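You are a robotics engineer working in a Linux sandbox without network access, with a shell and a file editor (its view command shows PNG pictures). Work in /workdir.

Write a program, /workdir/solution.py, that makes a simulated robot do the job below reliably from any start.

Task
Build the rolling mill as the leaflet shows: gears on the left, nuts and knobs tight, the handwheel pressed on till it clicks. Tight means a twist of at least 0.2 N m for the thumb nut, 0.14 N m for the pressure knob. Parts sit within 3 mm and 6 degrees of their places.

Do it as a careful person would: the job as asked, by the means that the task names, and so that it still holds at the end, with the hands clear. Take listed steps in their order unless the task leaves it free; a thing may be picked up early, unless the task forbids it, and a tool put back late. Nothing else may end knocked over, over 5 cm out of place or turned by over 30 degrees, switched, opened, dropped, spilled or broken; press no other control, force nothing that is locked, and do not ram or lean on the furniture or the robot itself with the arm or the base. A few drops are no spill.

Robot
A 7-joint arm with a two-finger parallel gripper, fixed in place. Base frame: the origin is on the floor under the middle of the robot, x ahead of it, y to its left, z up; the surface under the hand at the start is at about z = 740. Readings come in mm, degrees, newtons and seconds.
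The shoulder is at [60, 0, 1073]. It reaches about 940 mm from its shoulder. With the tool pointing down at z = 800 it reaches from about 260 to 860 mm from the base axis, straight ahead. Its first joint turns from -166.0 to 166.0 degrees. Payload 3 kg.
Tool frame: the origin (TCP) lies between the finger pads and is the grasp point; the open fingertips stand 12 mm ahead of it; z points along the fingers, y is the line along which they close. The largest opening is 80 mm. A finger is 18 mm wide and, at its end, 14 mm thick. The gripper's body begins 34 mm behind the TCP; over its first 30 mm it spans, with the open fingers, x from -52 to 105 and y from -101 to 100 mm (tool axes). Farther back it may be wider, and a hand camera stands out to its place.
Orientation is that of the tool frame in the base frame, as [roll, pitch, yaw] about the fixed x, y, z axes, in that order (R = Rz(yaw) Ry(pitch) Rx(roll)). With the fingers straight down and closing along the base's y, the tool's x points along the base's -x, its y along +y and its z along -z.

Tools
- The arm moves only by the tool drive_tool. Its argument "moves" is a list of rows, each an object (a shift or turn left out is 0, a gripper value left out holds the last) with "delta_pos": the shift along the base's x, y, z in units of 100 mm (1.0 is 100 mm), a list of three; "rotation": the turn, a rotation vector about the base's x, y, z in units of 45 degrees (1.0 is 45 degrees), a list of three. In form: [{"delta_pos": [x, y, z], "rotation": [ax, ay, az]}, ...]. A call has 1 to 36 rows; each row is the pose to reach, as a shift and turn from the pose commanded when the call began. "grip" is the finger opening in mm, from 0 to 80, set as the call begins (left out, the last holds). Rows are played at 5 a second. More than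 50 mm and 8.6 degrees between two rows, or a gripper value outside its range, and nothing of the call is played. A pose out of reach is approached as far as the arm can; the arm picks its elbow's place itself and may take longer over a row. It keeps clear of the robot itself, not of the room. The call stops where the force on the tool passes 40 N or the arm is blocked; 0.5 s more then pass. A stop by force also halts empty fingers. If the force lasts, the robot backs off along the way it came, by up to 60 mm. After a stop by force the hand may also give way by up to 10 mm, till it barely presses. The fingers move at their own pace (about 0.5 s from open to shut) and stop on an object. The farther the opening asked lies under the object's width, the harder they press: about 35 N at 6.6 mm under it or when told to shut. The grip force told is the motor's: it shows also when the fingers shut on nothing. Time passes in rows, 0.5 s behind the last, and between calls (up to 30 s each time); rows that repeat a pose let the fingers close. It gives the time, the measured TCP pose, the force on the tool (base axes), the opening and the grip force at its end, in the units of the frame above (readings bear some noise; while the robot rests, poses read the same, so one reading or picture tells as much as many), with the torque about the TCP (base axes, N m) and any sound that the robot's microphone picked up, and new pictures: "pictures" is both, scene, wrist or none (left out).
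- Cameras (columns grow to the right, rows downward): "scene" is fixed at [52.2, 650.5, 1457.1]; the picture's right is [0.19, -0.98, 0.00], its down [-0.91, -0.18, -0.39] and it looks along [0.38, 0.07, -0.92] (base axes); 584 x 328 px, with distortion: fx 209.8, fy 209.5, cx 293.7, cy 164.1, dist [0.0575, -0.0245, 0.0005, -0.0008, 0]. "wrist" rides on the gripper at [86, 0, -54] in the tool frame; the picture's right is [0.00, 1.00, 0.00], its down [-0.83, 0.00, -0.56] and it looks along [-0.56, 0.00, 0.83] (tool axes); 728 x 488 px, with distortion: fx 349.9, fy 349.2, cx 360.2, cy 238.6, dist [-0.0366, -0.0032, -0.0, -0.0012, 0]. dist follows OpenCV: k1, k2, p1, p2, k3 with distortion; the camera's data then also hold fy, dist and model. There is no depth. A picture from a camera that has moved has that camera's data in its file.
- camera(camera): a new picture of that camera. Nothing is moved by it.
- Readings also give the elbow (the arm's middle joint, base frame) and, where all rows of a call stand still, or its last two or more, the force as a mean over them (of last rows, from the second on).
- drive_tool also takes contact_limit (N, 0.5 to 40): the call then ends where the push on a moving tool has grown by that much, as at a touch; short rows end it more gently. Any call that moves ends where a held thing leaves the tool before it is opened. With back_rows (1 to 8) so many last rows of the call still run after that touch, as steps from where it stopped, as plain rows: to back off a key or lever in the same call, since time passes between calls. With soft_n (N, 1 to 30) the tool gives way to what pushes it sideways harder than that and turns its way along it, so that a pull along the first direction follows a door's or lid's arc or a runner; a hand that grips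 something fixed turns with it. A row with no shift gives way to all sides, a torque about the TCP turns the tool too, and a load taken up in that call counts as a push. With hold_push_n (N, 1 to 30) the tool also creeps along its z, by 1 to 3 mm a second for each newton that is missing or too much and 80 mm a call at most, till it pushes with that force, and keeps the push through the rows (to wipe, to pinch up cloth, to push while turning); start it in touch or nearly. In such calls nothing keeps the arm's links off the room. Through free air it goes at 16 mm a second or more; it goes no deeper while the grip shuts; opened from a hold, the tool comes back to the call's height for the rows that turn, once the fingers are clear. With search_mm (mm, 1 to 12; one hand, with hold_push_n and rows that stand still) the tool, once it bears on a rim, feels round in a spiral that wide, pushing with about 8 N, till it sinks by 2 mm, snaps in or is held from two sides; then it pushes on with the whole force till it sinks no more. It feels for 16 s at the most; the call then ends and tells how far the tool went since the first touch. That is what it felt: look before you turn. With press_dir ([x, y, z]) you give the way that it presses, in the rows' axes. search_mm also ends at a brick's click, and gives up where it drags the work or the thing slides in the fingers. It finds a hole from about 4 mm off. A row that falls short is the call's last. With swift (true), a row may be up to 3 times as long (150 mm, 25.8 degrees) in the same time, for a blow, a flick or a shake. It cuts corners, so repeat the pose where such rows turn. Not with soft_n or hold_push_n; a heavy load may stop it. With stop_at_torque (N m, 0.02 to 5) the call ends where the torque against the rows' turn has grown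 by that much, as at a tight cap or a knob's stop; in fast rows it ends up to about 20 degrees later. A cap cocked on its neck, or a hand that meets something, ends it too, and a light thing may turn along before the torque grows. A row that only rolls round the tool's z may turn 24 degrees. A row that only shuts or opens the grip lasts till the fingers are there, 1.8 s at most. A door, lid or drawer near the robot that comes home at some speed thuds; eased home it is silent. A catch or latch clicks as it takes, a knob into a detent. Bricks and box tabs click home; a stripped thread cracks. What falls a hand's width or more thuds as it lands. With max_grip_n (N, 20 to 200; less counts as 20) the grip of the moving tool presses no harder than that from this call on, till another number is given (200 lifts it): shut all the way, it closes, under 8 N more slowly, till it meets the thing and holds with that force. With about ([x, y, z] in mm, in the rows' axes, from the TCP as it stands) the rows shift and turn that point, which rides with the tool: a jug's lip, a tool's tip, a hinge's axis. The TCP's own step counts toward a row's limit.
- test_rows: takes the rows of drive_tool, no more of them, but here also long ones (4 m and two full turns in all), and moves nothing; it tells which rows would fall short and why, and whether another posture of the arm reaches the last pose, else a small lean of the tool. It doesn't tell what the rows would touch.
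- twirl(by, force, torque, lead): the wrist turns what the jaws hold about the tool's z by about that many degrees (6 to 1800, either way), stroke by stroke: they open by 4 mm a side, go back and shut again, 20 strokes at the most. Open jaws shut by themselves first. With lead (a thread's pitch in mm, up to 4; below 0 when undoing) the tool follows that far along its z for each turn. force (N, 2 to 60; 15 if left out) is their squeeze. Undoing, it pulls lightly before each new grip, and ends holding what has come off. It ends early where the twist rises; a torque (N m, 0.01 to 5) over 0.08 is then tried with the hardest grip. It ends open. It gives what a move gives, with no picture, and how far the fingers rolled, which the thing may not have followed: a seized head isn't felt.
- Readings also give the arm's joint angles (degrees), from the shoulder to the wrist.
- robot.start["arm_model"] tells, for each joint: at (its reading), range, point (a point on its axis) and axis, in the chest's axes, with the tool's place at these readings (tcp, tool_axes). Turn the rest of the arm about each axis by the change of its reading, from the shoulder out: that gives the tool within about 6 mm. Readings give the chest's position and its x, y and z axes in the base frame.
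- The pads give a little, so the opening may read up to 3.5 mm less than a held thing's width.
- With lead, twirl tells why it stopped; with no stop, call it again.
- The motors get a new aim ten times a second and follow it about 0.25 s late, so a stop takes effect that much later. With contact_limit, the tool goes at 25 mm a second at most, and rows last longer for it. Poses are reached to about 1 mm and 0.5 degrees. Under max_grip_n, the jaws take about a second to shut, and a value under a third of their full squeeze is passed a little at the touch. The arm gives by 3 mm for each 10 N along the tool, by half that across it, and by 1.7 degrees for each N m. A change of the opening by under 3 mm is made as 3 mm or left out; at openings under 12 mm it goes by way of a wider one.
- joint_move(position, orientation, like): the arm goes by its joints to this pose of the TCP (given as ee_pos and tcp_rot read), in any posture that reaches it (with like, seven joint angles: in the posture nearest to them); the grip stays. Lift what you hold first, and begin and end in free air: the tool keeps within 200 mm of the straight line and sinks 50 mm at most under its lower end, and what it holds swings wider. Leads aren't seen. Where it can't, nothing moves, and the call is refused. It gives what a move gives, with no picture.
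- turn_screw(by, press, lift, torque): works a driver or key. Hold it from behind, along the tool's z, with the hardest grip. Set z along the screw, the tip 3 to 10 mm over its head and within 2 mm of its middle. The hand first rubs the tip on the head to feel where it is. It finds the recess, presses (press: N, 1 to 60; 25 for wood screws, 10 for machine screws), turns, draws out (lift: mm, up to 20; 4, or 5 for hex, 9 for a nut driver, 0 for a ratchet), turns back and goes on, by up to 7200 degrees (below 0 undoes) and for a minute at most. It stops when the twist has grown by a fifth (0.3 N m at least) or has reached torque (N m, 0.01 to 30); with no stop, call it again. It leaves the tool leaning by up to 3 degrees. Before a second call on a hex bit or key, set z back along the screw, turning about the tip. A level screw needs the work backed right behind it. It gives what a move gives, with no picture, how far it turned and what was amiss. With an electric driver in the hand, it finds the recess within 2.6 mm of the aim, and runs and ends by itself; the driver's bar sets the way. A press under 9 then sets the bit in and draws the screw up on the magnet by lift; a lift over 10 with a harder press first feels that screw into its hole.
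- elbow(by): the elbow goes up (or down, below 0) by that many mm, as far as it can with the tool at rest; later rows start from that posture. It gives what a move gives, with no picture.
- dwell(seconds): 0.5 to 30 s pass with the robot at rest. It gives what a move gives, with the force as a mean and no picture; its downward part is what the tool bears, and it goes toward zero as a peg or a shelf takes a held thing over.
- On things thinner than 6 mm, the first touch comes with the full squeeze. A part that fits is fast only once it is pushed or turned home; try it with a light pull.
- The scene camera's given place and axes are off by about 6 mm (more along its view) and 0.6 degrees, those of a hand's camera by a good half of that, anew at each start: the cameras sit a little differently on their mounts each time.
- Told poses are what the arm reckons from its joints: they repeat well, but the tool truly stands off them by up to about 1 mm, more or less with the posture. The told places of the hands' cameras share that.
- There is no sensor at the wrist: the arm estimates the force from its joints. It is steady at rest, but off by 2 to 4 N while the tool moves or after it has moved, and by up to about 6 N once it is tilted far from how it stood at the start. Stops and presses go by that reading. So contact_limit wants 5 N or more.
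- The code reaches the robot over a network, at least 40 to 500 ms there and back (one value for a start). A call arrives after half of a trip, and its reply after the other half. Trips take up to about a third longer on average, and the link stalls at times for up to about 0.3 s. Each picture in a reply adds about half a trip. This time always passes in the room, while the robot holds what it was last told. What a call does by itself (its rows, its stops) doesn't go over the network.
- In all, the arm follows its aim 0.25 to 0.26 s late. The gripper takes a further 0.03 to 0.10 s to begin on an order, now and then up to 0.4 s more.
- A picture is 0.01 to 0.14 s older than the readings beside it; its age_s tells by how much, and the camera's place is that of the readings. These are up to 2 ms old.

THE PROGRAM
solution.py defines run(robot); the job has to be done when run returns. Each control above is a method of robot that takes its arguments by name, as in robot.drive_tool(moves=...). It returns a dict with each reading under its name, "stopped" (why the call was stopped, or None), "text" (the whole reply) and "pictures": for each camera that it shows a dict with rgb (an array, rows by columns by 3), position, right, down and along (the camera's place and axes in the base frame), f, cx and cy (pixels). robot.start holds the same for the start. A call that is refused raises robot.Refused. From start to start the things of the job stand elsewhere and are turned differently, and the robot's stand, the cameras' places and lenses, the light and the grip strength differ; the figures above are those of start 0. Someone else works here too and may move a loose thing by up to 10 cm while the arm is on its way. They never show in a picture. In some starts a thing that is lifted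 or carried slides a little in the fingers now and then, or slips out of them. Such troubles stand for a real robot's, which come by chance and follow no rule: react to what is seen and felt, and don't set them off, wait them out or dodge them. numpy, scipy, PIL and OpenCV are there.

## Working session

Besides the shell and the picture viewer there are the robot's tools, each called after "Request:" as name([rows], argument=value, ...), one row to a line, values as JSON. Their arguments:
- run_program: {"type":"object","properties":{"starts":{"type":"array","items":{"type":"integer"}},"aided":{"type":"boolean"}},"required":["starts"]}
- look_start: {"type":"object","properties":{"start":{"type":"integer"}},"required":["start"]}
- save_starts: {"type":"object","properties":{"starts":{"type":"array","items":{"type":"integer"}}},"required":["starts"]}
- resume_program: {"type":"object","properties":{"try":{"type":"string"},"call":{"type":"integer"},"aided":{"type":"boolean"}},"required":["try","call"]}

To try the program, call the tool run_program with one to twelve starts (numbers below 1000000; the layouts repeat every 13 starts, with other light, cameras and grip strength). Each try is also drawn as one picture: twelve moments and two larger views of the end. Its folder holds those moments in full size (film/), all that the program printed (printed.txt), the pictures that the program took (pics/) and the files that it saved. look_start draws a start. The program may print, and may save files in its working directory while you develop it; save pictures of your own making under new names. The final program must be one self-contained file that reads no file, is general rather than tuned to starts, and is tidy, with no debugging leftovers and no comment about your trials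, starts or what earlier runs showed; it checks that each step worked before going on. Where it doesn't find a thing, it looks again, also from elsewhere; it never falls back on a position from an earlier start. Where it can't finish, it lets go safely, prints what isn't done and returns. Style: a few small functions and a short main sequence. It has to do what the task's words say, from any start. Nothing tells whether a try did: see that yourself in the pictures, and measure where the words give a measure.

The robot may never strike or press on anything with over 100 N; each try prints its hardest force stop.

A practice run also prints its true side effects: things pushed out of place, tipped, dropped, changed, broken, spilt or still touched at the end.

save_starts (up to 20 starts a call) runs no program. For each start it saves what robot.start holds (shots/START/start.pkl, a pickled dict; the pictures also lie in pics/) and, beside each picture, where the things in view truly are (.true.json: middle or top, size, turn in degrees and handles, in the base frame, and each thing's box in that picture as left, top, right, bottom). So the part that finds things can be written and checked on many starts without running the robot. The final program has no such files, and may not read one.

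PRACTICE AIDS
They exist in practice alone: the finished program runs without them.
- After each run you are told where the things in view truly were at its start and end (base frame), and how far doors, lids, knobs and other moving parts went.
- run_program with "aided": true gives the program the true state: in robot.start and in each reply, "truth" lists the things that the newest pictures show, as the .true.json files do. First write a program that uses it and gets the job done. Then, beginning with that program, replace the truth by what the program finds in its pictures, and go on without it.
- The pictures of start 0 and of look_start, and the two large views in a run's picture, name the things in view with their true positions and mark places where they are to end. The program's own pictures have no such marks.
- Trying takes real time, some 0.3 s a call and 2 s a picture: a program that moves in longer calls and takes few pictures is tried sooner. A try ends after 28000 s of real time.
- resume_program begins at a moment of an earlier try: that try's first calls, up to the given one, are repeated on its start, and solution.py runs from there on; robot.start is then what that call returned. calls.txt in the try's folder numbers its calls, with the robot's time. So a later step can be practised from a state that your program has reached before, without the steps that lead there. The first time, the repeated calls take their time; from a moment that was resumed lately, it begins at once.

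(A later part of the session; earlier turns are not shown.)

Request:
run_program(starts=[46,82,83,84,85,86,87,88,89,90,91,92], aided=false)

```text
start 46: the program ran to its end; ended at 2049 s after 1064 calls; force stops 0; side effects: none; picture: runs/050_start46/film.png
truly, at the start (base frame, mm): short bearing middle [4.0, 583.0, 749.0], turned 66.0 degrees; tall bearing middle [92.0, 638.0, 756.0], turned -35.0 degrees; black bearing middle [356.0, 629.0, 754.0], turned -76.0 degrees; short bearing middle [238.0, 388.0, 749.0], turned -116.0 degrees; tall bearing middle [225.0, 474.0, 756.0], turned 49.0 degrees; black bearing middle [290.0, 249.0, 754.0], turned -127.0 degrees; grooved roller middle [141.0, 731.0, 764.0], turned 29.0 degrees; plain roller middle [210.0, 761.0, 764.0], turned -148.0 degrees; mill bridge middle [434.0, 536.0, 756.0], turned -77.0 degrees; thumb nut middle [84.0, 496.0, 747.0], turned -107.0 degrees; pressure knob middle [355.0, 191.0, 752.0], turned -98.0 degrees; thumb nut middle [114.0, 453.0, 747.0], turned 135.0 degrees; pressure knob middle [469.0, 393.0, 752.0], turned 117.0 degrees; red handwheel middle [320.0, 432.0, 758.0], turned -65.0 degrees
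truly, at the end (base frame, mm): black bearing middle [292.0, 529.0, 831.0], turned 135.0 degrees; grooved roller middle [254.0, 567.0, 784.0], turned -136.0 degrees; plain roller middle [262.0, 559.0, 817.0], turned -136.0 degrees; mill bridge middle [258.0, 563.0, 862.0], turned 135.0 degrees; thumb nut middle [206.0, 577.0, 865.0], turned -1.0 degrees; pressure knob middle [225.0, 596.0, 871.0], turned 160.0 degrees; thumb nut middle [310.0, 548.0, 865.0], turned -119.0 degrees; pressure knob middle [292.0, 530.0, 871.0], turned -68.0 degrees; red handwheel middle [317.0, 504.0, 816.0], turned -134.0 degrees; screw holder middle [514.0, 354.0, 748.0], turned -46.0 degrees; leaflet middle [463.0, 795.0, 873.0], turned -49.0 degrees; roller rest middle [176.0, 747.0, 746.0], turned -57.0 degrees
Trying again: the short bearing slipped out of the fingers.
Trying again: the tall bearing slipped out of the fingers.
Trying again: the bridge slipped out of the fingers.
The rolling mill is built.

start 82: the program ran to its end; ended at 1888 s after 948 calls; force stops 0; side effects: none; picture: runs/050_start82/film.png
truly, at the start (base frame, mm): short bearing middle [145.0, 645.0, 749.0], turned -139.0 degrees; tall bearing middle [60.0, 630.0, 756.0], turned 72.0 degrees; black bearing middle [469.0, 662.0, 754.0], turned 144.0 degrees; short bearing middle [681.0, 378.0, 749.0], turned -136.0 degrees; tall bearing middle [372.0, 445.0, 756.0], turned -179.0 degrees; black bearing middle [394.0, 275.0, 754.0], turned -6.0 degrees; grooved roller middle [171.0, 747.0, 764.0], turned 55.0 degrees; plain roller middle [220.0, 805.0, 764.0], turned -122.0 degrees; mill bridge middle [542.0, 558.0, 756.0], turned -42.0 degrees; thumb nut middle [196.0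, 596.0, 747.0], turned 5.0 degrees; pressure knob middle [612.0, 469.0, 752.0], turned 55.0 degrees; thumb nut middle [234.0, 638.0, 747.0], turned -136.0 degrees; pressure knob middle [578.0, 367.0, 770.0], turned -16.0 degrees; red handwheel middle [441.0, 397.0, 758.0], turned -43.0 degrees; screw holder middle [569.0, 334.0, 748.0], turned -16.0 degrees
truly, at the end (base frame, mm): black bearing middle [398.0, 565.0, 831.0], turned -45.0 degrees; plain roller middle [367.0, 594.0, 817.0], turned -135.0 degrees; mill bridge middle [364.0, 599.0, 862.0], turned -45.0 degrees; thumb nut middle [312.0, 612.0, 865.0], turned 92.0 degrees; pressure knob middle [330.0, 632.0, 871.0], turned 13.0 degrees; thumb nut middle [416.0, 583.0, 865.0], turned 63.0 degrees; pressure knob middle [397.0, 565.0, 871.0], turned 147.0 degrees; red handwheel middle [423.0, 539.0, 817.0], turned -135.0 degrees; leaflet middle [630.0, 728.0, 873.0], turned -43.0 degrees; screw holder middle [569.0, 334.0, 748.0], turned -16.0 degrees; roller rest middle [195.0, 776.0, 746.0], turned -31.0 degrees
Trying again: the short bearing slipped out of the fingers.
Trying again: the black bearing is no longer where it was.
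Trying again: the handwheel slipped out of the fingers.
The rolling mill is built.

start 83: the program ran to its end; ended at 2024 s after 1105 calls; force stops 0; side effects: none; picture: runs/050_start83/film.png
truly, at the start (base frame, mm): short bearing middle [8.0, 572.0, 749.0], turned -85.0 degrees; tall bearing middle [174.0, 474.0, 756.0], turned -116.0 degrees; black bearing middle [327.0, 653.0, 754.0], turned 65.0 degrees; short bearing middle [420.0, 635.0, 749.0], turned 79.0 degrees; tall bearing middle [289.0, 330.0, 756.0], turned 65.0 degrees; black bearing middle [233.0, 443.0, 754.0], turned -26.0 degrees; grooved roller middle [125.0, 747.0, 764.0], turned 52.0 degrees; plain roller middle [176.0, 802.0, 764.0], turned -124.0 degrees; mill bridge middle [467.0, 508.0, 756.0], turned -68.0 degrees; thumb nut middle [68.0, 551.0, 747.0], turned 107.0 degrees; pressure knob middle [431.0, 200.0, 752.0], turned 32.0 degrees; thumb nut middle [38.0, 486.0, 747.0], turned -57.0 degrees; pressure knob middle [450.0, 300.0, 770.0], turned -35.0 degrees; red handwheel middle [347.0, 405.0, 758.0], turned -25.0 degrees; roller rest middle [150.0, 775.0, 746.0], turned -34.0 degrees
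truly, at the end (base frame, mm): black bearing middle [291.0, 529.0, 831.0], turned -45.0 degrees; mill bridge middle [258.0, 563.0, 862.0], turned -45.0 degrees; thumb nut middle [310.0, 548.0, 865.0], turned -155.0 degrees; pressure knob middle [224.0, 596.0, 871.0], turned 83.0 degrees; thumb nut middle [206.0, 577.0, 865.0], turned 50.0 degrees; pressure knob middle [291.0, 530.0, 871.0], turned 130.0 degrees; red handwheel middle [316.0, 503.0, 817.0], turned -135.0 degrees; leaflet middle [471.0, 775.0, 873.0], turned -44.0 degrees; roller rest middle [150.0, 774.0, 746.0], turned -34.0 degrees
Trying again: the pressure knob did not find its way into the screw holder.
The rolling mill is built.

start 84: the program ran to its end; ended at 1750 s after 889 calls; force stops 1, the hardest at 41 N; side effects: none; picture: runs/050_start84/film.png
truly, at the start (base frame, mm): short bearing middle [327.0, 665.0, 749.0], turned -119.0 degrees; tall bearing middle [286.0, 755.0, 756.0], turned -136.0 degrees; black bearing middle [-77.0, 796.0, 754.0], turned 149.0 degrees; short bearing middle [424.0, 244.0, 749.0], turned 126.0 degrees; tall bearing middle [370.0, 607.0, 756.0], turned 83.0 degrees; black bearing middle [572.0, 402.0, 754.0], turned -141.0 degrees; grooved roller middle [46.0, 769.0, 764.0], turned 35.0 degrees; plain roller middle [111.0, 807.0, 764.0], turned -142.0 degrees; mill bridge middle [436.0, 526.0, 756.0], turned 45.0 degrees; thumb nut middle [24.0, 580.0, 747.0], turned 27.0 degrees; pressure knob middle [473.0, 335.0, 752.0], turned -173.0 degrees; thumb nut middle [214.0, 430.0, 747.0], turned 117.0 degrees; pressure knob middle [577.0, 560.0, 752.0], turned 108.0 degrees; red handwheel middle [332.0, 404.0, 758.0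], turned -63.0 degrees; screw holder middle [467.0, 410.0, 748.0], turned -45.0 degrees
truly, at the end (base frame, mm): black bearing middle [256.0, 565.0, 831.0], turned 135.0 degrees; mill bridge middle [223.0, 599.0, 862.0], turned 135.0 degrees; thumb nut middle [170.0, 612.0, 865.0], turned 135.0 degrees; pressure knob middle [189.0, 632.0, 871.0], turned 130.0 degrees; thumb nut middle [275.0, 583.0, 865.0], turned -130.0 degrees; pressure knob middle [256.0, 565.0, 871.0], turned -55.0 degrees; red handwheel middle [281.0, 539.0, 816.0], turned -135.0 degrees; screw holder middle [467.0, 410.0, 748.0], turned -45.0 degrees; leaflet middle [439.0, 824.0, 873.0], turned -46.0 degrees; roller rest middle [79.0, 788.0, 746.0], turned -51.0 degrees
The rolling mill is built.

start 85: the program ran to its end; ended at 2054 s after 1167 calls; force stops 0; side effects: none; picture: runs/050_start85/film.png
truly, at the start (base frame, mm): short bearing middle [4.0, 583.0, 749.0], turned 66.0 degrees; tall bearing middle [92.0, 638.0, 756.0], turned -35.0 degrees; black bearing middle [356.0, 629.0, 754.0], turned -76.0 degrees; short bearing middle [238.0, 388.0, 749.0], turned -116.0 degrees; tall bearing middle [225.0, 474.0, 756.0], turned 49.0 degrees; black bearing middle [290.0, 249.0, 754.0], turned -127.0 degrees; grooved roller middle [141.0, 731.0, 764.0], turned 29.0 degrees; plain roller middle [210.0, 761.0, 764.0], turned -148.0 degrees; mill bridge middle [434.0, 536.0, 756.0], turned -77.0 degrees; thumb nut middle [84.0, 496.0, 747.0], turned -107.0 degrees; pressure knob middle [355.0, 191.0, 752.0], turned -98.0 degrees; thumb nut middle [114.0, 453.0, 747.0], turned 135.0 degrees; pressure knob middle [469.0, 393.0, 752.0], turned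 117.0 degrees; red handwheel middle [320.0, 432.0, 758.0], turned -65.0 degrees; roller rest middle [175.0, 746.0, 746.0], turned -57.0 degrees
truly, at the end (base frame, mm): black bearing middle [292.0, 529.0, 831.0], turned 135.0 degrees; plain roller middle [262.0, 559.0, 817.0], turned -136.0 degrees; mill bridge middle [258.0, 563.0, 862.0], turned 135.0 degrees; thumb nut middle [206.0, 577.0, 865.0], turned 3.0 degrees; pressure knob middle [225.0, 597.0, 871.0], turned 158.0 degrees; thumb nut middle [310.0, 548.0, 865.0], turned -117.0 degrees; pressure knob middle [292.0, 530.0, 871.0], turned -151.0 degrees; red handwheel middle [317.0, 504.0, 817.0], turned -135.0 degrees; leaflet middle [463.0, 795.0, 873.0], turned -49.0 degrees; roller rest middle [176.0, 747.0, 746.0], turned -57.0 degrees
Trying again: the pressure knob did not find its way into the screw holder.
The rolling mill is built.

start 86: the program ran to its end; ended at 1920 s after 936 calls; force stops 0; side effects: none; picture: runs/050_start86/film.png
truly, at the start (base frame, mm): short bearing middle [508.0, 543.0, 749.0], turned 71.0 degrees; tall bearing middle [694.0, 259.0, 756.0], turned -115.0 degrees; black bearing middle [385.0, 397.0, 754.0], turned -129.0 degrees; short bearing middle [393.0, 78.0, 749.0], turned -81.0 degrees; tall bearing middle [728.0, 161.0, 756.0], turned -103.0 degrees; black bearing middle [450.0, -65.0, 754.0], turned 174.0 degrees; grooved roller middle [621.0, 413.0, 764.0], turned -16.0 degrees; plain roller middle [691.0, 385.0, 764.0], turned 167.0 degrees; mill bridge middle [687.0, -59.0, 756.0], turned -175.0 degrees; thumb nut middle [514.0, 284.0, 747.0], turned -120.0 degrees; pressure knob middle [553.0, -97.0, 752.0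], turned -128.0 degrees; thumb nut middle [479.0, 158.0, 747.0], turned -71.0 degrees; pressure knob middle [714.0, -252.0, 752.0], turned -37.0 degrees; red handwheel middle [530.0, 6.0, 758.0], turned -80.0 degrees; screw holder middle [620.0, -140.0, 748.0], turned -90.0 degrees
truly, at the end (base frame, mm): mill bridge middle [581.0, 164.0, 862.0], turned -90.0 degrees; thumb nut middle [553.0, 212.0, 865.0], turned 71.0 degrees; pressure knob middle [581.0, 117.0, 871.0], turned 82.0 degrees; thumb nut middle [606.0, 118.0, 865.0], turned 87.0 degrees; pressure knob middle [581.0, 212.0, 871.0], turned 83.0 degrees; red handwheel middle [580.0, 82.0, 817.0], turned -180.0 degrees; screw holder middle [620.0, -140.0, 748.0], turned -90.0 degrees; leaflet middle [897.0, 259.0, 873.0], turned -90.0 degrees; roller rest middle [657.0, 399.0, 746.0], turned -103.0 degrees
Trying again: the mill's base was not found.
Trying again: the mill's base was not found.
Trying again: the short bearing stays 14 mm above its seat.
The rolling mill is built.

start 87: the program ran to its end; ended at 1575 s after 875 calls; force stops 0; side effects: none; picture: runs/050_start87/film.png
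truly, at the start (base frame, mm): short bearing middle [446.0, 419.0, 749.0], turned 161.0 degrees; tall bearing middle [726.0, 301.0, 756.0], turned 178.0 degrees; black bearing middle [490.0, 516.0, 754.0], turned -174.0 degrees; short bearing middle [383.0, 358.0, 749.0], turned -124.0 degrees; tall bearing middle [478.0, 342.0, 756.0], turned -31.0 degrees; black bearing middle [426.0, -28.0, 754.0], turned -96.0 degrees; grooved roller middle [602.0, 540.0, 764.0], turned -3.0 degrees; plain roller middle [676.0, 529.0, 764.0], turned 180.0 degrees; mill bridge middle [682.0, 105.0, 756.0], turned -175.0 degrees; thumb nut middle [393.0, 455.0, 747.0], turned -155.0 degrees; pressure knob middle [559.0, 32.0, 759.0], turned 72.0 degrees; thumb nut middle [440.0, 210.0, 747.0], turned 69.0 degrees; pressure knob middle [613.0, -44.0, 770.0], turned -118.0 degrees; red handwheel middle [533.0, 140.0, 758.0], turned -116.0 degrees
truly, at the end (base frame, mm): black bearing middle [580.0, 268.0, 831.0], turned 90.0 degrees; black bearing middle [580.0, 363.0, 831.0], turned -90.0 degrees; grooved roller middle [580.0, 320.0, 784.0], turned 0.0 degrees; plain roller middle [580.0, 310.0, 816.0], turned 180.0 degrees; mill bridge middle [581.0, 316.0, 862.0], turned -90.0 degrees; thumb nut middle [553.0, 362.0, 865.0], turned -63.0 degrees; pressure knob middle [581.0, 363.0, 871.0], turned -125.0 degrees; thumb nut middle [606.0, 268.0, 865.0], turned 177.0 degrees; pressure knob middle [581.0, 268.0, 871.0], turned 45.0 degrees; red handwheel middle [580.0, 232.0, 816.0], turned -180.0 degrees; screw holder middle [583.0, -28.0, 748.0], turned -118.0 degrees; leaflet middle [891.0, 366.0, 873.0], turned -92.0 degrees; roller rest middle [639.0, 535.0, 746.0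], turned -90.0 degrees
Trying again: the tall bearing is no longer where it was.
The rolling mill is built.

start 88: the program ran to its end; ended at 2029 s after 1096 calls; force stops 2, the hardest at 51 N; side effects: none; picture: runs/050_start88/film.png
truly, at the start (base frame, mm): short bearing middle [546.0, 627.0, 749.0], turned 111.0 degrees; tall bearing middle [375.0, 229.0, 756.0], turned 6.0 degrees; black bearing middle [707.0, 482.0, 754.0], turned 0.0 degrees; short bearing middle [683.0, 194.0, 749.0], turned -52.0 degrees; tall bearing middle [738.0, 320.0, 756.0], turned 46.0 degrees; black bearing middle [789.0, -30.0, 754.0], turned 89.0 degrees; grooved roller middle [523.0, 435.0, 764.0], turned 28.0 degrees; plain roller middle [592.0, 464.0, 764.0], turned -149.0 degrees; mill bridge middle [625.0, 105.0, 756.0], turned -5.0 degrees; thumb nut middle [391.0, 312.0, 747.0], turned -63.0 degrees; pressure knob middle [419.0, -92.0, 752.0], turned 177.0 degrees; thumb nut middle [474.0, 304.0, 747.0], turned -19.0 degrees; pressure knob middle [702.0, -130.0, 752.0], turned -86.0 degrees; red handwheel middle [429.0, 105.0, 758.0], turned -34.0 degrees; screw holder middle [620.0, -40.0, 748.0], turned -90.0 degrees
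truly, at the end (base frame, mm): tall bearing middle [580.0, 313.0, 800.0], turned -90.0 degrees; black bearing middle [580.0, 313.0, 831.0], turned 90.0 degrees; black bearing middle [580.0, 218.0, 831.0], turned 90.0 degrees; grooved roller middle [580.0, 271.0, 784.0], turned 0.0 degrees; plain roller middle [580.0, 260.0, 817.0], turned 180.0 degrees; mill bridge middle [581.0, 265.0, 862.0], turned 90.0 degrees; thumb nut middle [554.0, 312.0, 865.0], turned 35.0 degrees; pressure knob middle [581.0, 313.0, 871.0], turned 165.0 degrees; thumb nut middle [606.0, 218.0, 865.0], turned 149.0 degrees; pressure knob middle [581.0, 218.0, 871.0], turned 68.0 degrees; red handwheel middle [580.0, 182.0, 816.0], turned 180.0 degrees; screw holder middle [620.0, -41.0, 748.0], turned -90.0 degrees; leaflet middle [898.0, 226.0, 873.0], turned -89.0 degrees; roller rest middle [557.0, 450.0, 746.0], turned -58.0 degrees
Trying again: the short bearing slipped out of the fingers.
Trying again: the short bearing slipped out of the fingers.
Trying again: the short bearing slipped out of the fingers.
Trying again: the pressure knob did not find its way into the mill's base.
The rolling mill is built.

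start 89: the program ran to its end; ended at 1794 s after 898 calls; force stops 0; side effects: none; picture: runs/050_start89/film.png
truly, at the start (base frame, mm): short bearing middle [349.0, 407.0, 749.0], turned -80.0 degrees; tall bearing middle [408.0, 723.0, 756.0], turned -119.0 degrees; black bearing middle [370.0, 560.0, 754.0], turned 109.0 degrees; short bearing middle [387.0, 287.0, 749.0], turned -124.0 degrees; tall bearing middle [642.0, 381.0, 756.0], turned -59.0 degrees; black bearing middle [396.0, 226.0, 754.0], turned 160.0 degrees; grooved roller middle [512.0, 621.0, 764.0], turned -7.0 degrees; plain roller middle [585.0, 605.0, 764.0], turned 176.0 degrees; mill bridge middle [622.0, 224.0, 756.0], turned -91.0 degrees; thumb nut middle [425.0, 477.0, 747.0], turned 166.0 degrees; pressure knob middle [510.0, 16.0, 752.0], turned 163.0 degrees; thumb nut middle [434.0, 399.0, 747.0], turned -109.0 degrees; pressure knob middle [752.0, 140.0, 752.0], turned 152.0 degrees; red handwheel middle [490.0, 214.0, 758.0], turned 94.0 degrees
truly, at the end (base frame, mm): black bearing middle [531.0, 463.0, 831.0], turned 90.0 degrees; black bearing middle [530.0, 368.0, 831.0], turned 90.0 degrees; grooved roller middle [530.0, 421.0, 783.0], turned 180.0 degrees; plain roller middle [530.0, 410.0, 817.0], turned 180.0 degrees; mill bridge middle [530.0, 416.0, 862.0], turned -90.0 degrees; thumb nut middle [504.0, 462.0, 865.0], turned 4.0 degrees; pressure knob middle [530.0, 463.0, 871.0], turned 83.0 degrees; thumb nut middle [557.0, 368.0, 865.0], turned 95.0 degrees; pressure knob middle [530.0, 368.0, 871.0], turned 74.0 degrees; red handwheel middle [530.0, 332.0, 816.0], turned 0.0 degrees; screw holder middle [570.0, 110.0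, 748.0], turned -90.0 degrees; leaflet middle [822.0, 479.0, 873.0], turned -85.0 degrees; roller rest middle [549.0, 613.0, 746.0], turned -94.0 degrees
Trying again: the short bearing is no longer where it was.
The rolling mill is built.

start 90: the program ran to its end; ended at 1731 s after 915 calls; force stops 0; side effects: none; picture: runs/050_start90/film.png
truly, at the start (base frame, mm): short bearing middle [647.0, 270.0, 749.0], turned 158.0 degrees; tall bearing middle [690.0, 188.0, 756.0], turned 56.0 degrees; black bearing middle [559.0, 369.0, 754.0], turned -90.0 degrees; short bearing middle [349.0, -161.0, 749.0], turned 108.0 degrees; tall bearing middle [350.0, -46.0, 756.0], turned -64.0 degrees; black bearing middle [707.0, 100.0, 754.0], turned -64.0 degrees; grooved roller middle [411.0, 376.0, 764.0], turned 1.0 degrees; plain roller middle [485.0, 370.0, 764.0], turned -176.0 degrees; mill bridge middle [609.0, 5.0, 756.0], turned -89.0 degrees; thumb nut middle [387.0, 134.0, 747.0], turned 126.0 degrees; pressure knob middle [520.0, -234.0, 752.0], turned -102.0 degrees; thumb nut middle [328.0, 163.0, 747.0], turned 57.0 degrees; pressure knob middle [714.0, -129.0, 752.0], turned 69.0 degrees; red handwheel middle [453.0, -39.0, 758.0], turned -89.0 degrees; screw holder middle [570.0, -140.0, 748.0], turned -90.0 degrees
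truly, at the end (base frame, mm): black bearing middle [530.0, 213.0, 831.0], turned -90.0 degrees; black bearing middle [530.0, 118.0, 831.0], turned -90.0 degrees; grooved roller middle [530.0, 171.0, 784.0], turned 180.0 degrees; plain roller middle [530.0, 160.0, 817.0], turned 0.0 degrees; mill bridge middle [530.0, 166.0, 862.0], turned -90.0 degrees; thumb nut middle [556.0, 118.0, 865.0], turned -95.0 degrees; pressure knob middle [530.0, 213.0, 871.0], turned 99.0 degrees; thumb nut middle [503.0, 212.0, 865.0], turned 164.0 degrees; pressure knob middle [531.0, 118.0, 871.0], turned 81.0 degrees; red handwheel middle [530.0, 82.0, 817.0], turned 180.0 degrees; screw holder middle [570.0, -140.0, 748.0], turned -90.0 degrees; leaflet middle [849.0, 188.0, 873.0], turned -91.0 degrees; roller rest middle [448.0, 373.0, 746.0], turned -86.0 degrees
Trying again: the short bearing is no longer where it was.
Trying again: the black bearing slipped out of the fingers.
The rolling mill is built.

start 91: the program ran to its end; ended at 1719 s after 875 calls; force stops 1, the hardest at 45 N; side effects: none; picture: runs/050_start91/film.png
truly, at the start (base frame, mm): short bearing middle [250.0, 831.0, 749.0], turned -142.0 degrees; tall bearing middle [65.0, 647.0, 756.0], turned -52.0 degrees; black bearing middle [-76.0, 704.0, 754.0], turned 150.0 degrees; short bearing middle [226.0, 322.0, 749.0], turned -58.0 degrees; tall bearing middle [206.0, 433.0, 756.0], turned -19.0 degrees; black bearing middle [512.0, 303.0, 754.0], turned 148.0 degrees; grooved roller middle [18.0, 767.0, 764.0], turned 46.0 degrees; plain roller middle [74.0, 817.0, 764.0], turned -130.0 degrees; mill bridge middle [413.0, 551.0, 756.0], turned -122.0 degrees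; thumb nut middle [90.0, 700.0, 747.0], turned 140.0 degrees; pressure knob middle [390.0, 264.0, 752.0], turned -55.0 degrees; thumb nut middle [47.0, 547.0, 747.0], turned -38.0 degrees; pressure knob middle [514.0, 486.0, 752.0], turned -130.0 degrees; red handwheel middle [317.0, 400.0, 758.0], turned -61.0 degrees
truly, at the end (base frame, mm): black bearing middle [256.0, 565.0, 831.0], turned 135.0 degrees; grooved roller middle [219.0, 601.0, 784.0], turned -135.0 degrees; mill bridge middle [222.0, 597.0, 862.0], turned -45.0 degrees; thumb nut middle [275.0, 583.0, 865.0], turned -92.0 degrees; pressure knob middle [188.0, 631.0, 871.0], turned 111.0 degrees; thumb nut middle [170.0, 612.0, 865.0], turned 61.0 degrees; pressure knob middle [255.0, 564.0, 871.0], turned -73.0 degrees; red handwheel middle [281.0, 539.0, 816.0], turned -135.0 degrees; screw holder middle [467.0, 410.0, 748.0], turned -46.0 degrees; leaflet middle [433.0, 840.0, 873.0], turned -43.0 degrees
Trying again: the short bearing is no longer where it was.
The rolling mill is built.

start 92: the program ran to its end; ended at 1681 s after 880 calls; force stops 0; side effects: none; picture: runs/050_start92/film.png
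truly, at the start (base frame, mm): short bearing middle [53.0, 701.0, 749.0], turned 70.0 degrees; tall bearing middle [150.0, 595.0, 756.0], turned -148.0 degrees; black bearing middle [396.0, 743.0, 754.0], turned -68.0 degrees; short bearing middle [554.0, 315.0, 749.0], turned 151.0 degrees; tall bearing middle [460.0, 349.0, 756.0], turned 38.0 degrees; black bearing middle [493.0, 207.0, 754.0], turned 112.0 degrees; grooved roller middle [154.0, 771.0, 764.0], turned 39.0 degrees; plain roller middle [217.0, 812.0, 764.0], turned -138.0 degrees; mill bridge middle [536.0, 573.0, 756.0], turned 48.0 degrees; thumb nut middle [199.0, 524.0, 747.0], turned -148.0 degrees; pressure knob middle [681.0, 284.0, 752.0], turned -40.0 degrees; thumb nut middle [245.0, 591.0, 747.0], turned 14.0 degrees; pressure knob middle [727.0, 554.0, 752.0], turned -3.0 degrees; red handwheel middle [445.0, 483.0, 758.0], turned -46.0 degrees; screw holder middle [608.0, 410.0, 748.0], turned -45.0 degrees
truly, at the end (base frame, mm): black bearing middle [398.0, 565.0, 831.0], turned -45.0 degrees; grooved roller middle [360.0, 602.0, 784.0], turned 45.0 degrees; plain roller middle [368.0, 594.0, 817.0], turned -135.0 degrees; mill bridge middle [364.0, 598.0, 862.0], turned 135.0 degrees; thumb nut middle [312.0, 612.0, 865.0], turned -41.0 degrees; pressure knob middle [331.0, 632.0, 871.0], turned -31.0 degrees; thumb nut middle [416.0, 583.0, 865.0], turned -144.0 degrees; pressure knob middle [397.0, 564.0, 871.0], turned 140.0 degrees; red handwheel middle [423.0, 539.0, 816.0], turned -135.0 degrees; screw holder middle [608.0, 410.0, 748.0], turned -45.0 degrees; leaflet middle [553.0, 829.0, 873.0], turned -43.0 degrees; roller rest middle [186.0, 792.0, 746.0], turned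 -48.0 degrees
The rolling mill is built.
```

```bash
cd /workdir; ls runs/050_start86 runs/050_start86/film; cmp solution.py <(cat src/[a-z]_*.py) && echo same; python3 - <<'E'
import cv2,glob,numpy as np
print(cv2.imread('runs/050_start86/film.png').shape)
for f in sorted(glob.glob('runs/050_start86/film/*')): print(f[-22:],cv2.imread(f).shape if f.endswith('png') else '')
E
```

```text
runs/050_start86:
calls.txt
film
film.png
pics
printed.txt
solution.py

runs/050_start86/film:
00_0s.png
01_70s.png
02_116s.png
03_209s.png
04_305s.png
05_477s.png
06_657s.png
07_949s.png
08_1113s.png
09_1374s.png
10_1606s.png
11_1920s.png
same
(1000, 1280, 3)
start86/film/00_0s.png (400, 640, 3)
tart86/film/01_70s.png (400, 640, 3)
art86/film/02_116s.png (400, 640, 3)
art86/film/03_209s.png (400, 640, 3)
art86/film/04_305s.png (400, 640, 3)
art86/film/05_477s.png (400, 640, 3)
art86/film/06_657s.png (400, 640, 3)
art86/film/07_949s.png (400, 640, 3)
rt86/film/08_1113s.png (400, 640, 3)
rt86/film/09_1374s.png (400, 640, 3)
rt86/film/10_1606s.png (400, 640, 3)
rt86/film/11_1920s.png (400, 640, 3)
```

View /workdir/runs/050_start86/film.png

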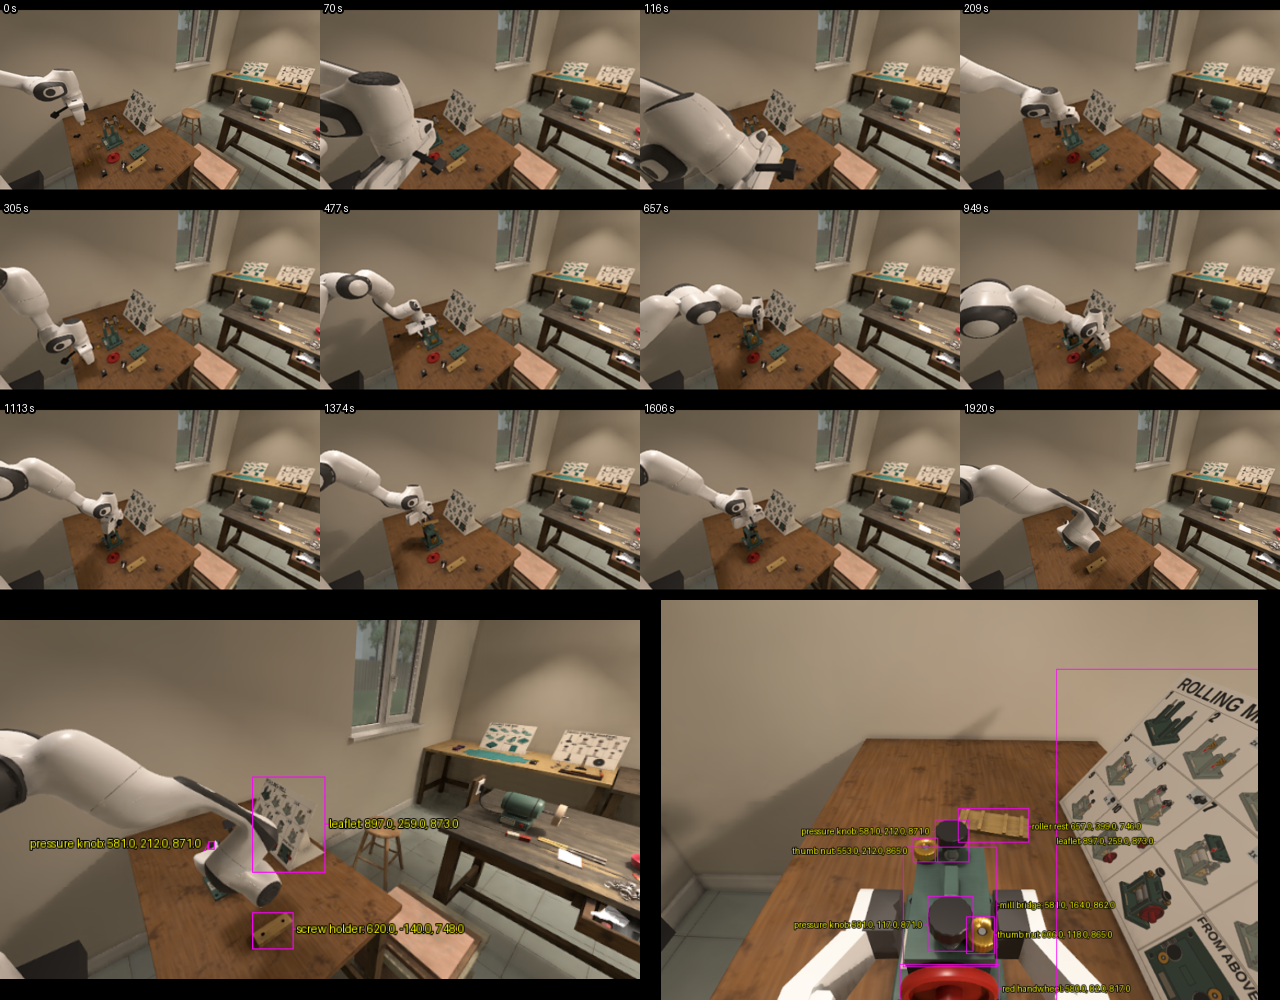

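```bash
cd /workdir; export OMP_NUM_THREADS=1; ls runs/050_start86/pics | head -4; cat runs/050_start86/pics/001_wrist.json 2>/dev/null | head -c 500; echo; sed -n 1,6p runs/050_start86/calls.txt | cut -c1-200; cat src/d_bench.py
```

```text
000_scene.json
000_scene.png
000_wrist.json
000_wrist.png

1 1.1 s drive_tool
2 6.3 s joint_move
3 10.3 s drive_tool
4 10.5 s camera
5 13.0 s drive_tool
6 13.2 s camera


# ---------------------------------------------------------------- what stands on the table

@dataclass(eq=False)
class Thing:
    kind: str
    frame: np.ndarray
    shape: Shape
    seat: np.ndarray = None  # its place in the mill, once it has been put there

    @property
    def loose(self):
        return self.seat is None and self.kind not in ("mill", "leaflet")

    @property
    def middle(self):
        return moved(self.frame, self.shape.middle)

    @property
    def rank(self):
        """The number of the way that it lies in its kind's list."""
        return int(np.argmin([angle(abs(tilt[2, :3]) * (1, 1, np.sign(tilt[2, 2])), self.up) for tilt, _ in RESTS[self.kind]]))

    @property
    def up(self):
        """Which way is up in its own frame, as far as that tells the ways to lie apart."""
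        x, y, z = self.frame[2, :3]
        if ALIKE.get(self.kind) is SPINS:
            return np.array([np.hypot(x, y), 0, z])
        if ALIKE.get(self.kind) is ROLLS:
            return np.array([abs(x), 0, np.hypot(y, z)])
        return np.array([abs(x), abs(y), abs(z) if self.kind == "tall" else z])

    @property
    def perched(self):
        return moved(self.frame, self.shape.corners)[:, 2].min() > TABLE + 8

    def meets(self, other):
        return any(a.shape.room(moved(inv(a.frame), b.middle[None]), 4) < 4 for a, b in ((self, other), (other, self)))


def floor_plan(views, test):
    """The outline of the largest patch at the table's height that passes a test of how often it looks
    like wood and like paper; None if there is none."""
    axis = np.arange(-1300.0, 1300, 5)
    grid, votes = np.stack(np.meshgrid(axis, axis, TABLE), -1)[:, :, 0], 0
    for view in views:
        marks = np.dstack([view.tests[WOOD] > 130, grown(view.tests[PAPER] > 130, 1), view.clear]) & view.clear[..., None]
        votes += cv2.remap(np.uint8(marks), np.float32(view.pixels(grid)), None, cv2.INTER_NEAREST)
    found = patches(test(*(votes[..., i] / (votes[..., 2] + 0.1) for i in (0, 1)), grid), 400)
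    if found:
        spots = grid[found[0][:, 1], found[0][:, 0]]
        return spots[ConvexHull(spots[:, :2]).vertices]
    return None


def find_table(views):
    rim = floor_plan(views, lambda wood, paper, grid: wood > 0.55)
    if rim is None:
        raise Trouble("the table does not show")
    rim = cv2.approxPolyDP(np.float32(rim[:, :2]), 5, True)[:, 0]
    return Block(*(np.c_[rim, [z] * len(rim)] for z in (0, 2000)), WOOD)


def find_leaflet(views, table, mill):
    """Finds the leaflet by its foot: the longest straight border of its paper on the side of the mill."""
    rim = floor_plan(views, lambda wood, paper, grid: (paper > 0.4) & (wood < 0.15) & (table.outside(grid) < -15))
    if rim is None:
        return None
    feet = []
    for yaw in heading(mill.frame[:, 0]) + np.arange(-45, 45.0):
        local = moved(turn(z=-yaw), rim)
        depth = local[:, 1] - local[:, 1].min()
        along = local[depth < 14, 0]
        foot = turn(z=yaw) @ shift((along.min() + along.max()) / 2, local[:, 1].min(), TABLE)
        feet.append((np.ptp(along) - 4 * depth[depth < 14].max(), np.ptp(along), foot))
    _, width, foot = max(feet, key=lambda each: each[0])
    return Thing("leaflet", foot, leaflet_shape(width + 12))


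def showing_views(views, point):
    """The nearest views in which the point lies well inside the picture and off the fingers."""
    showing = [view for view in views if window(np.uint8(view.clear), view.pixels(point) - 12, (25, 25)).all()]
    return sorted(showing, key=lambda view: norm(view.eye - point))[:4]


def crossing(views, view, patch, paints):
    """The point on the ray through a patch at which the other views show its paints, too."""
    points = np.vstack([view.ground(patch.mean(0), height) for height in TABLE + np.arange(0, 170, 2)])
    votes = sum(cv2.remap(cv2.blur(np.float32(other.unclaimed(paints)), (21, 21)), np.float32(other.pixels(points))[None], None,
                          cv2.INTER_LINEAR)[0] for other in views if angle(other.eye - points[0], view.eye - points[0]) > 15)
    return np.average(points, 0, (votes + np.full(len(points), 1e-3)) ** 4)


def guesses(view, kind, patch, height=None):
    """For each way that the kind can lie, on the table or with its middle at a height, the poses that cover the patch best."""
    shape, reach = SHAPES[kind], int(np.ptp(patch, axis=0).max() / 3) + 4
    for tilt, period in RESTS[kind]:
        rest = shift(z=TABLE + PROPPED.get(kind, 0) * (tilt is UPRIGHT)) @ resting(kind, tilt)
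        rest = shift(z=height - moved(rest, shape.middle)[2]) @ rest if height else rest
        spot = view.ground(patch.mean(0), moved(rest, shape.middle)[2])[0]
        tries = [view.cover(shape, shift(*spot[:2]) @ turn(z=yaw) @ rest, reach) for yaw in range(0, period, 15)]
        for frame, gain, area in sorted(tries, key=lambda each: -each[1])[:3]:
            if gain > 0.35 * area > 0:
                yield Thing(kind, frame, shape)


def lodged(mill, kind, seat):
    """The poses in which a part may be caught on its way to a seat, straight or tipped."""
    shape = SHAPES[kind]
    return [Thing(kind, mill.frame @ seat @ shift(*shape.middle) @ shift(z=lead) @ turn(x=tip) @ shift(*-shape.middle), shape)
            for lead in np.arange(0, FITTINGS[kind].entry + 6, 4) for tip in ((0,) if ALIKE[kind] is ROLLS else (0, -25, 25, -50, 50))]


def refit(views, thing, freely=True):
    """Fits a thing level, and then freely if that makes a clear difference for the better; gives the verdict."""
    rough = (6, 5, 4) if thing.shape.half.max() > 50 or thing.perched else ()
    ways = ANY_WAY[[0, 1, 2, 5]] if thing.perched and len(views) > 1 else LEVEL
    thing.frame = fit(views, thing.shape, thing.frame, ways, blurs=rough + (3, 2, 1.5, 1, 1))
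    verdict = judge(views, thing.shape, thing.frame)
    if freely and len(views) > 1:
        frame = fit(views, thing.shape, thing.frame, ANY_WAY, blurs=rough + (3, 2, 1.5, 1, 1))
        better = judge(views, thing.shape, frame)
        differs = abs(frame - thing.frame)[2, 3] > 2.5 or askew(frame, thing.frame) > 6 or thing.perched
        if better.merit > 1.08 * abs(verdict.merit) and differs:
            thing.frame, verdict = frame, better
    return verdict


def borne_out(thing, verdict):
    return verdict.paint > 0.5 and verdict.edges > 0.42 and verdict.area > 0.5 * thing.shape.face


def explain(views, rivals, fallen):
    """The one of the rival guesses that the views bear out best, or None.
    A tumbled part needs more to speak for it, unless one of its kind has fallen."""
    def odds(thing):
        return 1 if thing.kind in fallen or thing.rank <= (thing.kind == "knob") else 0.88

    def promise(thing):
        if thing.perched:
            return judge(views, thing.shape, thing.frame).merit
        return sum(view.cover(thing.shape, thing.frame, 3)[1] for view in views)

    views = showing_views(views, np.median([thing.middle for thing in rivals], 0)) if rivals else []
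    if not views:
        return None
    rivals.sort(key=lambda thing: -odds(thing) * promise(thing))
    rivals = sorted(rivals[:8], key=lambda thing: -odds(thing) * refit(views, thing, False).merit)
    twins = [Thing(kind, rivals[0].frame, SHAPES[kind]) for kind in lookalikes(rivals[0].kind) if kind != rivals[0].kind]
    verdict, thing = max(((refit(views, thing), thing) for thing in rivals[:3] + twins), key=lambda each: each[0].merit * odds(each[1]))
    return thing if borne_out(thing, verdict) else None


def lookalikes(kind):
    return next(kinds for kinds, _ in LOOKALIKES if kind in kinds)


class Bench:
    """The table and the things known to be on it."""

    def __init__(self):
        self.table, self.things, self.fallen = None, [], set()

    def all(self, kind):
        return [thing for thing in self.things if thing.kind == kind]

    def one(self, kind):
        return next(iter(self.all(kind)), None)

    def loose(self, *kinds):
        return [thing for thing in self.things if thing.loose and (thing.kind in kinds or not kinds)]

    def missing(self):
        return list(COUNTS - Counter(thing.kind for thing in self.things))

    def drop(self, *things):
        self.things = [thing for thing in self.things if thing not in things]

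    def prepare(self, views, *skipped):
        for view in views:
            view.forget(self.table, self.one("leaflet"))
            for thing in self.things:
                if thing not in skipped and thing.kind != "leaflet":
                    view.claim(thing.shape, thing.frame)

    def note_leaflet(self, views):
        self.drop(self.one("leaflet"))
        self.things += filter(None, [find_leaflet(views, self.table, self.one("mill"))])

    def admit(self, views, rivals):
        """Takes on the best of the guesses, if the views bear it out and its place is free; gives whether it did."""
        thing = explain(views, rivals, self.fallen)
        if not thing or any(thing.meets(other) for other in self.things if other.loose or thing.kind not in self.fallen):
            return False
        self.things.append(thing)
        for view in views:
            view.claim(thing.shape, thing.frame)
        return True

    def identify(self, views, view, patch, kinds, paints):
        """Tries to tell what a patch shows, be it on the mill or on the table."""
        mill, heights = self.one("mill"), [None]
        if mill and self.fallen:
            point = crossing(views, view, patch, paints)
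            if (abs(moved(inv(mill.frame), point)[:2]) < mill.shape.half[:2] + 15).all():
                heights.insert(0, point[2])
        return any(self.admit(views, [guess for kind in kinds for guess in guesses(view, kind, patch, height)]) for height in heights)

    def search(self, views, wanted=tuple(COUNTS)):
        """Looks for those of the wanted kinds that are missing: a fallen one first over its seats,
        then the large ones first, and first in patches that show whole."""
        self.prepare(views)
        for kind, seat in STEPS:
            if kind in self.fallen and kind in self.missing() and all(thing.seat is not seat for thing in self.things):
                self.admit(views, lodged(self.one("mill"), kind, seat))
        for (kinds, paints), whole, view in itertools.product(LOOKALIKES, (True, False), views):
            if not set(kinds) & set(wanted) & set(self.missing()):
                continue
            least = 0.25 * min(SHAPES[kind].face for kind in kinds) * (view.focal[0] / (view.eye[2] - TABLE)) ** 2
            border = grown(np.pad(~view.clear[1:-1, 1:-1], 1, constant_values=True), 3)
            for patch in patches(view.unclaimed(paints), least):
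                if border[patch[:, 1], patch[:, 0]].any() != whole:
                    self.identify(views, view, patch, kinds, paints)

    def update(self, views):
        """Drops the loose things that the views show to be gone, and looks for what is missing."""
        self.prepare(views, *self.loose("rest", "holder", *ALIKE))
        for thing in self.loose():
            showing = showing_views(views, thing.middle)
            if showing and thing.kind != "rest":
                verdict = judge(showing, thing.shape, thing.frame)
                if verdict.area > 0.7 * thing.shape.face and verdict.paint < 0.3:
                    self.drop(thing)
        self.search(views)

    def review(self, views, thing):
        """Decides afresh what stands in a thing's place, and how; gives that, or None."""
        self.drop(thing)
        self.prepare(views)
        skin, height = moved(thing.frame, thing.shape.skin), thing.perched and thing.middle[2]
        rivals = [guess for view in views for kind in lookalikes(thing.kind) for guess in guesses(view, kind, view.pixels(skin), height)]
        found = explain(views, [thing] + rivals, self.fallen)
        self.things += filter(None, [found])
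        return found
```

```bash
cd /workdir; export OMP_NUM_THREADS=1; ls runs/050_start86/pics | wc -l;  ls runs/050_start86/pics | sed -n 5,12p; f=$(ls runs/050_start86/pics/*wrist.json | sed -n 2p); cat $f | tr -d ' \n' | head -c 600; echo; sed -n 1,110p runs/050_start86/calls.txt | awk '{printf "%s:%s ", $1, substr($4,1,1)}'; echo; sed -n 1,165p src/c_view.py
```

```text
228
005_wrist.json
005_wrist.png
008_wrist.json
008_wrist.png
010_wrist.json
010_wrist.png
013_wrist.json
013_wrist.png
{"position":[109.4,558.5,1219.3],"right":[0.9957,-0.0929,0.0004],"down":[-0.0929,-0.9957,-0.0026],"along":[0.0007,0.0026,-1.0],"f":349.9,"cx":360.2,"cy":238.6,"fy":349.2,"dist":[-0.0366,-0.0032,-0.0,-0.0012,0],"model":"radial","age_s":0.037}
1:d 2:j 3:d 4:c 5:d 6:c 7:d 8:c 9:d 10:c 11:d 12:d 13:c 14:d 15:c 16:d 17:c 18:d 19:c 20:d 21:c 22:d 23:c 24:j 25:d 26:d 27:c 28:d 29:c 30:d 31:c 32:d 33:c 34:d 35:d 36:c 37:d 38:c 39:d 40:c 41:d 42:c 43:d 44:c 45:d 46:c 47:j 48:d 49:d 50:c 51:d 52:c 53:d 54:c 55:d 56:c 57:d 58:d 59:c 60:d 61:c 62:d 63:c 64:d 65:c 66:d 67:c 68:d 69:c 70:d 71:c 72:d 73:c 74:d 75:d 76:c 77:d 78:c 79:d 80:d 81:c 82:d 83:c 84:d 85:c 86:d 87:c 88:d 89:c 90:d 91:c 92:d 93:c 94:d 95:c 96:d 97:c 98:d 99:c 100:d 101:c 102:d 103:d 104:c 105:d 106:d 107:j 108:d 109:c 110:d 


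# ---------------------------------------------------------------- pictures, and fitting shapes to them

def paint_tests(rgb):
    """For each paint and pixel, how well the colour fits (0 to 200, 100 is the border), judged against the table's wood."""
    red, green, blue = np.log(cv2.GaussianBlur(rgb, (0, 0), 0.8) + 3).transpose(2, 0, 1)
    warm, yellow = red - green, green - blue
    wood = (abs(warm - 0.35) < 0.2) & (abs(yellow - 0.42) < 0.22)
    warm, yellow = warm - np.median(np.r_[warm[wood], 0.35]), yellow - np.median(np.r_[yellow[wood], 0.42])
    lime = 0.3 * yellow - warm
    weight = ((abs(lime) < 0.05) & (abs(yellow) < 0.15)) * np.exp(green) + 0.01
    light = green - cv2.blur(weight * green, (61, 61)) / cv2.blur(weight, (61, 61))
    tests = np.zeros((8,) + light.shape, np.float32)
    tests[WOOD] = np.minimum(2 - abs(lime) / 0.03, 2.5 - abs(yellow) / 0.08)
    tests[GREEN] = (-warm - 0.37) / 0.06
    tests[RED] = (warm - np.minimum(0.7 * yellow, 0.4 * yellow) - 0.17) / 0.08
    tests[BRASS] = np.minimum((yellow - 0.2) / 0.1, (lime - 0.04) / 0.04)
    tests[PINE] = np.minimum((lime - 0.065) / 0.03, 2.5 - abs(yellow - 0.06) / 0.08)
    pale = -tests[[GREEN, RED, BRASS]].max(0)
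    tests[STEEL] = np.minimum((-yellow - 0.15) / 0.08, pale)
    tests[BLACK] = np.minimum(np.maximum(np.minimum(tests[STEEL], (0.2 - light) / 0.3), (-light - 0.7) / 0.2), pale)
    tests[PAPER] = np.minimum(tests[STEEL], light / 0.2)
    tests[BRASS] = np.maximum(tests[BRASS], np.minimum((light - 0.7) / 0.15, (yellow + 0.3) / 0.1))
    return np.uint8(100 + 100 * tests.clip(-1, 1))


def window(image, corner, shape):
    """A piece of an image, filled with 0 beyond its border."""
    return cv2.warpAffine(image, np.c_[np.eye(2), -np.asarray(corner)], shape[::-1], flags=cv2.INTER_NEAREST)


def grown(mask, by):
    return cv2.dilate(mask.astype(np.uint8), np.ones((2 * by + 1,) * 2)) > 0


def patches(mask, least):
    """The connected patches of a mask, largest first, each as its pixels (column, row)."""
    _, labels, stats, _ = cv2.connectedComponentsWithStats(cv2.medianBlur(mask.astype(np.uint8), 3))
    order = 1 + np.argsort(-stats[1:, 4])
    return [np.argwhere(labels == i)[:, ::-1] for i in order if stats[i, 4] >= least]


class View:
    """A picture of the hand camera. `mount` corrects the camera's told place on the hand."""

    def __init__(self, picture, mount, tool, gap):
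        rgb = np.asarray(picture["rgb"], np.float32)
        self.tone, self.tests = np.uint8(cv2.GaussianBlur(np.sqrt(rgb + 4) * 15.8, (0, 0), 0.7)), paint_tests(rgb)
        axes = np.array([picture["right"], picture["down"], picture["along"]]).T
        self.told = pose(Rotation.from_matrix(axes).as_matrix(), picture["position"])
        self.focal = np.array([picture["f"], picture.get("fy", picture["f"])])
        self.centre = np.array([picture["cx"], picture["cy"]])
        self.lens = np.array(picture.get("dist", np.zeros(5)), float)
        self.mount, self.size, self.fingers = mount, rgb.shape[:2], (finger_shape(round(gap)), tool)
        self.clear = ~grown(self.painted(*self.fingers) > 0, 6)
        self.forget()

    @property
    def frame(self):
        return self.told @ self.mount

    @property
    def eye(self):
        return self.frame[:3, 3]

    def pixels(self, points):
        local = (points - self.eye) @ self.frame[:3, :3]
        x, y = (np.clip(local[..., i] / np.maximum(local[..., 2], 1e-3), -1.6, 1.6) for i in (0, 1))
        k1, k2, p1, p2, k3 = self.lens
        r = x * x + y * y
        radial = 1 + r * (k1 + r * (k2 + r * k3))
        return self.centre + self.focal * np.stack([x * radial + 2 * p1 * x * y + p2 * (r + 2 * x * x),
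                                                    y * radial + p1 * (r + 2 * y * y) + 2 * p2 * x * y], -1)

    def ground(self, pixels, height=TABLE):
        """Where the pixels' rays come down to the height."""
        flat = cv2.undistortPoints(((pixels - self.centre) / self.focal).reshape(-1, 1, 2), np.eye(3), self.lens)[:, 0]
        rays = np.c_[flat, np.ones(len(flat))] @ self.frame[:3, :3].T
        return self.eye + rays * (height - self.eye[2]) / np.minimum(rays[:, 2:], -1e-3)

    def marks(self, shape, frame):
        """The shape's edge rows that lie in the picture and behind nothing known."""
        rows = shape.seen_from(moved(inv(frame), self.eye))
        points = moved(frame, rows[:, :3])
        uv = self.pixels(points)
        shown = np.all((uv > 8) & (uv < np.array(self.size[::-1]) - 8), -1)
        for screen, local, low, high in self.screens:
            near = shown & np.all((uv > low) & (uv < high), -1)
            if near.any():
                shown[near] = ~screen.hides(moved(local, points[near]), moved(local, self.eye), 0.3)
        return rows[shown]

    def outline(self, shape, frame):
        """The corner of a window round the shape, and the shape's paint at each of its pixels."""
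        uv = self.pixels(moved(frame, shape.corners))
        corner, eye = np.floor(uv.min(0)), moved(inv(frame), self.eye)
        paints = np.zeros(np.int32(uv.max(0) - corner + 2)[::-1], np.uint8)
        rings = np.split((uv - corner) * 8, np.cumsum([len(block.corners) for block in shape.blocks]))
        for block, ring in sorted(zip(shape.blocks, rings), key=lambda pair: -pair[0].outside(eye)):
            ring = ring - 5 * unit(ring - ring.mean(0))  # the fill runs over by half a pixel
            cv2.fillConvexPoly(paints, cv2.convexHull(np.int32(ring + 0.5)), block.paint, shift=3)
        return corner, paints

    def painted(self, shape, frame):
        corner, paints = self.outline(shape, frame)
        return window(paints, -corner, self.size)

    def forget(self, table=None, leaflet=None):
        """Starts over with no thing known. Only pixels of the table count, and not those of the leaflet."""
        self.screens, self.counts = [], np.uint8(self.clear)
        self.claim(*self.fingers)
        if table:
            rows, columns = np.mgrid[1.5:self.size[0]:4, 1.5:self.size[1]:4]
            spots = self.ground(np.c_[columns.ravel(), rows.ravel()])
            free = table.outside(spots) < 0
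            if leaflet:
                free &= ~leaflet.shape.hides(moved(inv(leaflet.frame), spots), moved(inv(leaflet.frame), self.eye), 3)
            self.counts &= cv2.resize(np.uint8(free).reshape(rows.shape), self.size[::-1], interpolation=cv2.INTER_NEAREST)

    def claim(self, shape, frame):
        """Puts a known thing in the picture: it hides what is behind it, and its pixels speak for no other."""
        corner, paints = self.outline(shape, frame)
        self.screens.append((shape, inv(frame), corner - 2, corner + paints.shape[::-1] + 2))
        corner, paints = corner - 3, np.pad(paints, 3)
        own = [grown(paints == paint, 2) & grown(window(self.tests[paint], corner, paints.shape) > 100, 1) for paint in shape.paints]
        self.counts &= 1 - window(np.uint8(np.any(own, 0)), -corner, self.size)

    def unclaimed(self, paints):
        return (self.tests[list(paints)].max(0) > 140) & (self.counts > 0)

    def cover(self, shape, frame, reach=0):
        """Slides the shape level, by up to `reach` pixels, to where most of its paints show. Gives that pose,
        the area that speaks for it less the area against it, and the area that counts (square mm)."""
        corner, paints = self.outline(shape, frame)
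        size, middle = tuple(np.add(paints.shape, 2 * reach)), moved(frame, shape.middle)
        counts = window(self.counts, corner - reach, size)
        wood, *tests = (np.float32(window(self.tests[paint], corner - reach, size)) / 100 - 1 for paint in (WOOD, *shape.paints))
        gains = sum(cv2.matchTemplate(np.maximum(test, np.minimum(-wood, 0.2)) * counts, np.float32(paints == paint), cv2.TM_CCORR)
                    for paint, test in zip(shape.paints, tests))
        _, gain, _, best = cv2.minMaxLoc(gains)
        area = window(counts, best, paints.shape)[paints > 0].sum()
        scale = (moved(inv(self.frame), middle)[2] / self.focal[0]) ** 2
        way = self.ground(self.pixels(middle) + best - reach, middle[2])[0] - middle if reach else np.zeros(3)
        return shift(*way) @ frame, gain * scale, area * scale

    def match(self, rows, frame, blur):
        """For each edge row: its normal in the picture, where along that the picture has an edge
        (blur in pixels), and how sure that edge is (0 to 1)."""
        if len(rows) == 0:
            return np.zeros((0, 2)), np.zeros(0), np.zeros(0)
        uv = self.pixels(moved(frame, rows[:, :3]))
        along = unit(self.pixels(moved(frame, rows[:, :3] + 0.2 * rows[:, 3:6])) - uv)
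        normal, steps = along[:, ::-1] * (1, -1), np.arange(-2.5 * blur - 2, 2.5 * blur + 2.01, 0.5)
        lines = [np.float32((uv + side * along)[:, None] + normal[:, None] * steps[:, None]) for side in (-1.5, 0, 1.5)]
        profile = np.mean([cv2.remap(self.tone, line, None, cv2.INTER_CUBIC, None, cv2.BORDER_REPLICATE) for line in lines], 0)
        slope = norm(profile[:, 2:] - profile[:, :-2], axis=-1)
        before, here, after = slope[:, :-2], slope[:, 1:-1], slope[:, 2:]
        offset = steps[2:-2] + 0.25 * ((after - before) / np.maximum(2 * here - before - after, 1e-3)).clip(-1, 1)
        pull = ((here >= before) & (here > after)) * here ** 2 / (here ** 2 + 40) * np.exp(-0.5 * (offset / blur) ** 2)
        weight = pull * np.sqrt(here)
        target = (uv * normal).sum(1) + (weight * offset).sum(1) / np.maximum(weight.sum(1), 1e-9)
        return normal, target, pull.max(1)
```

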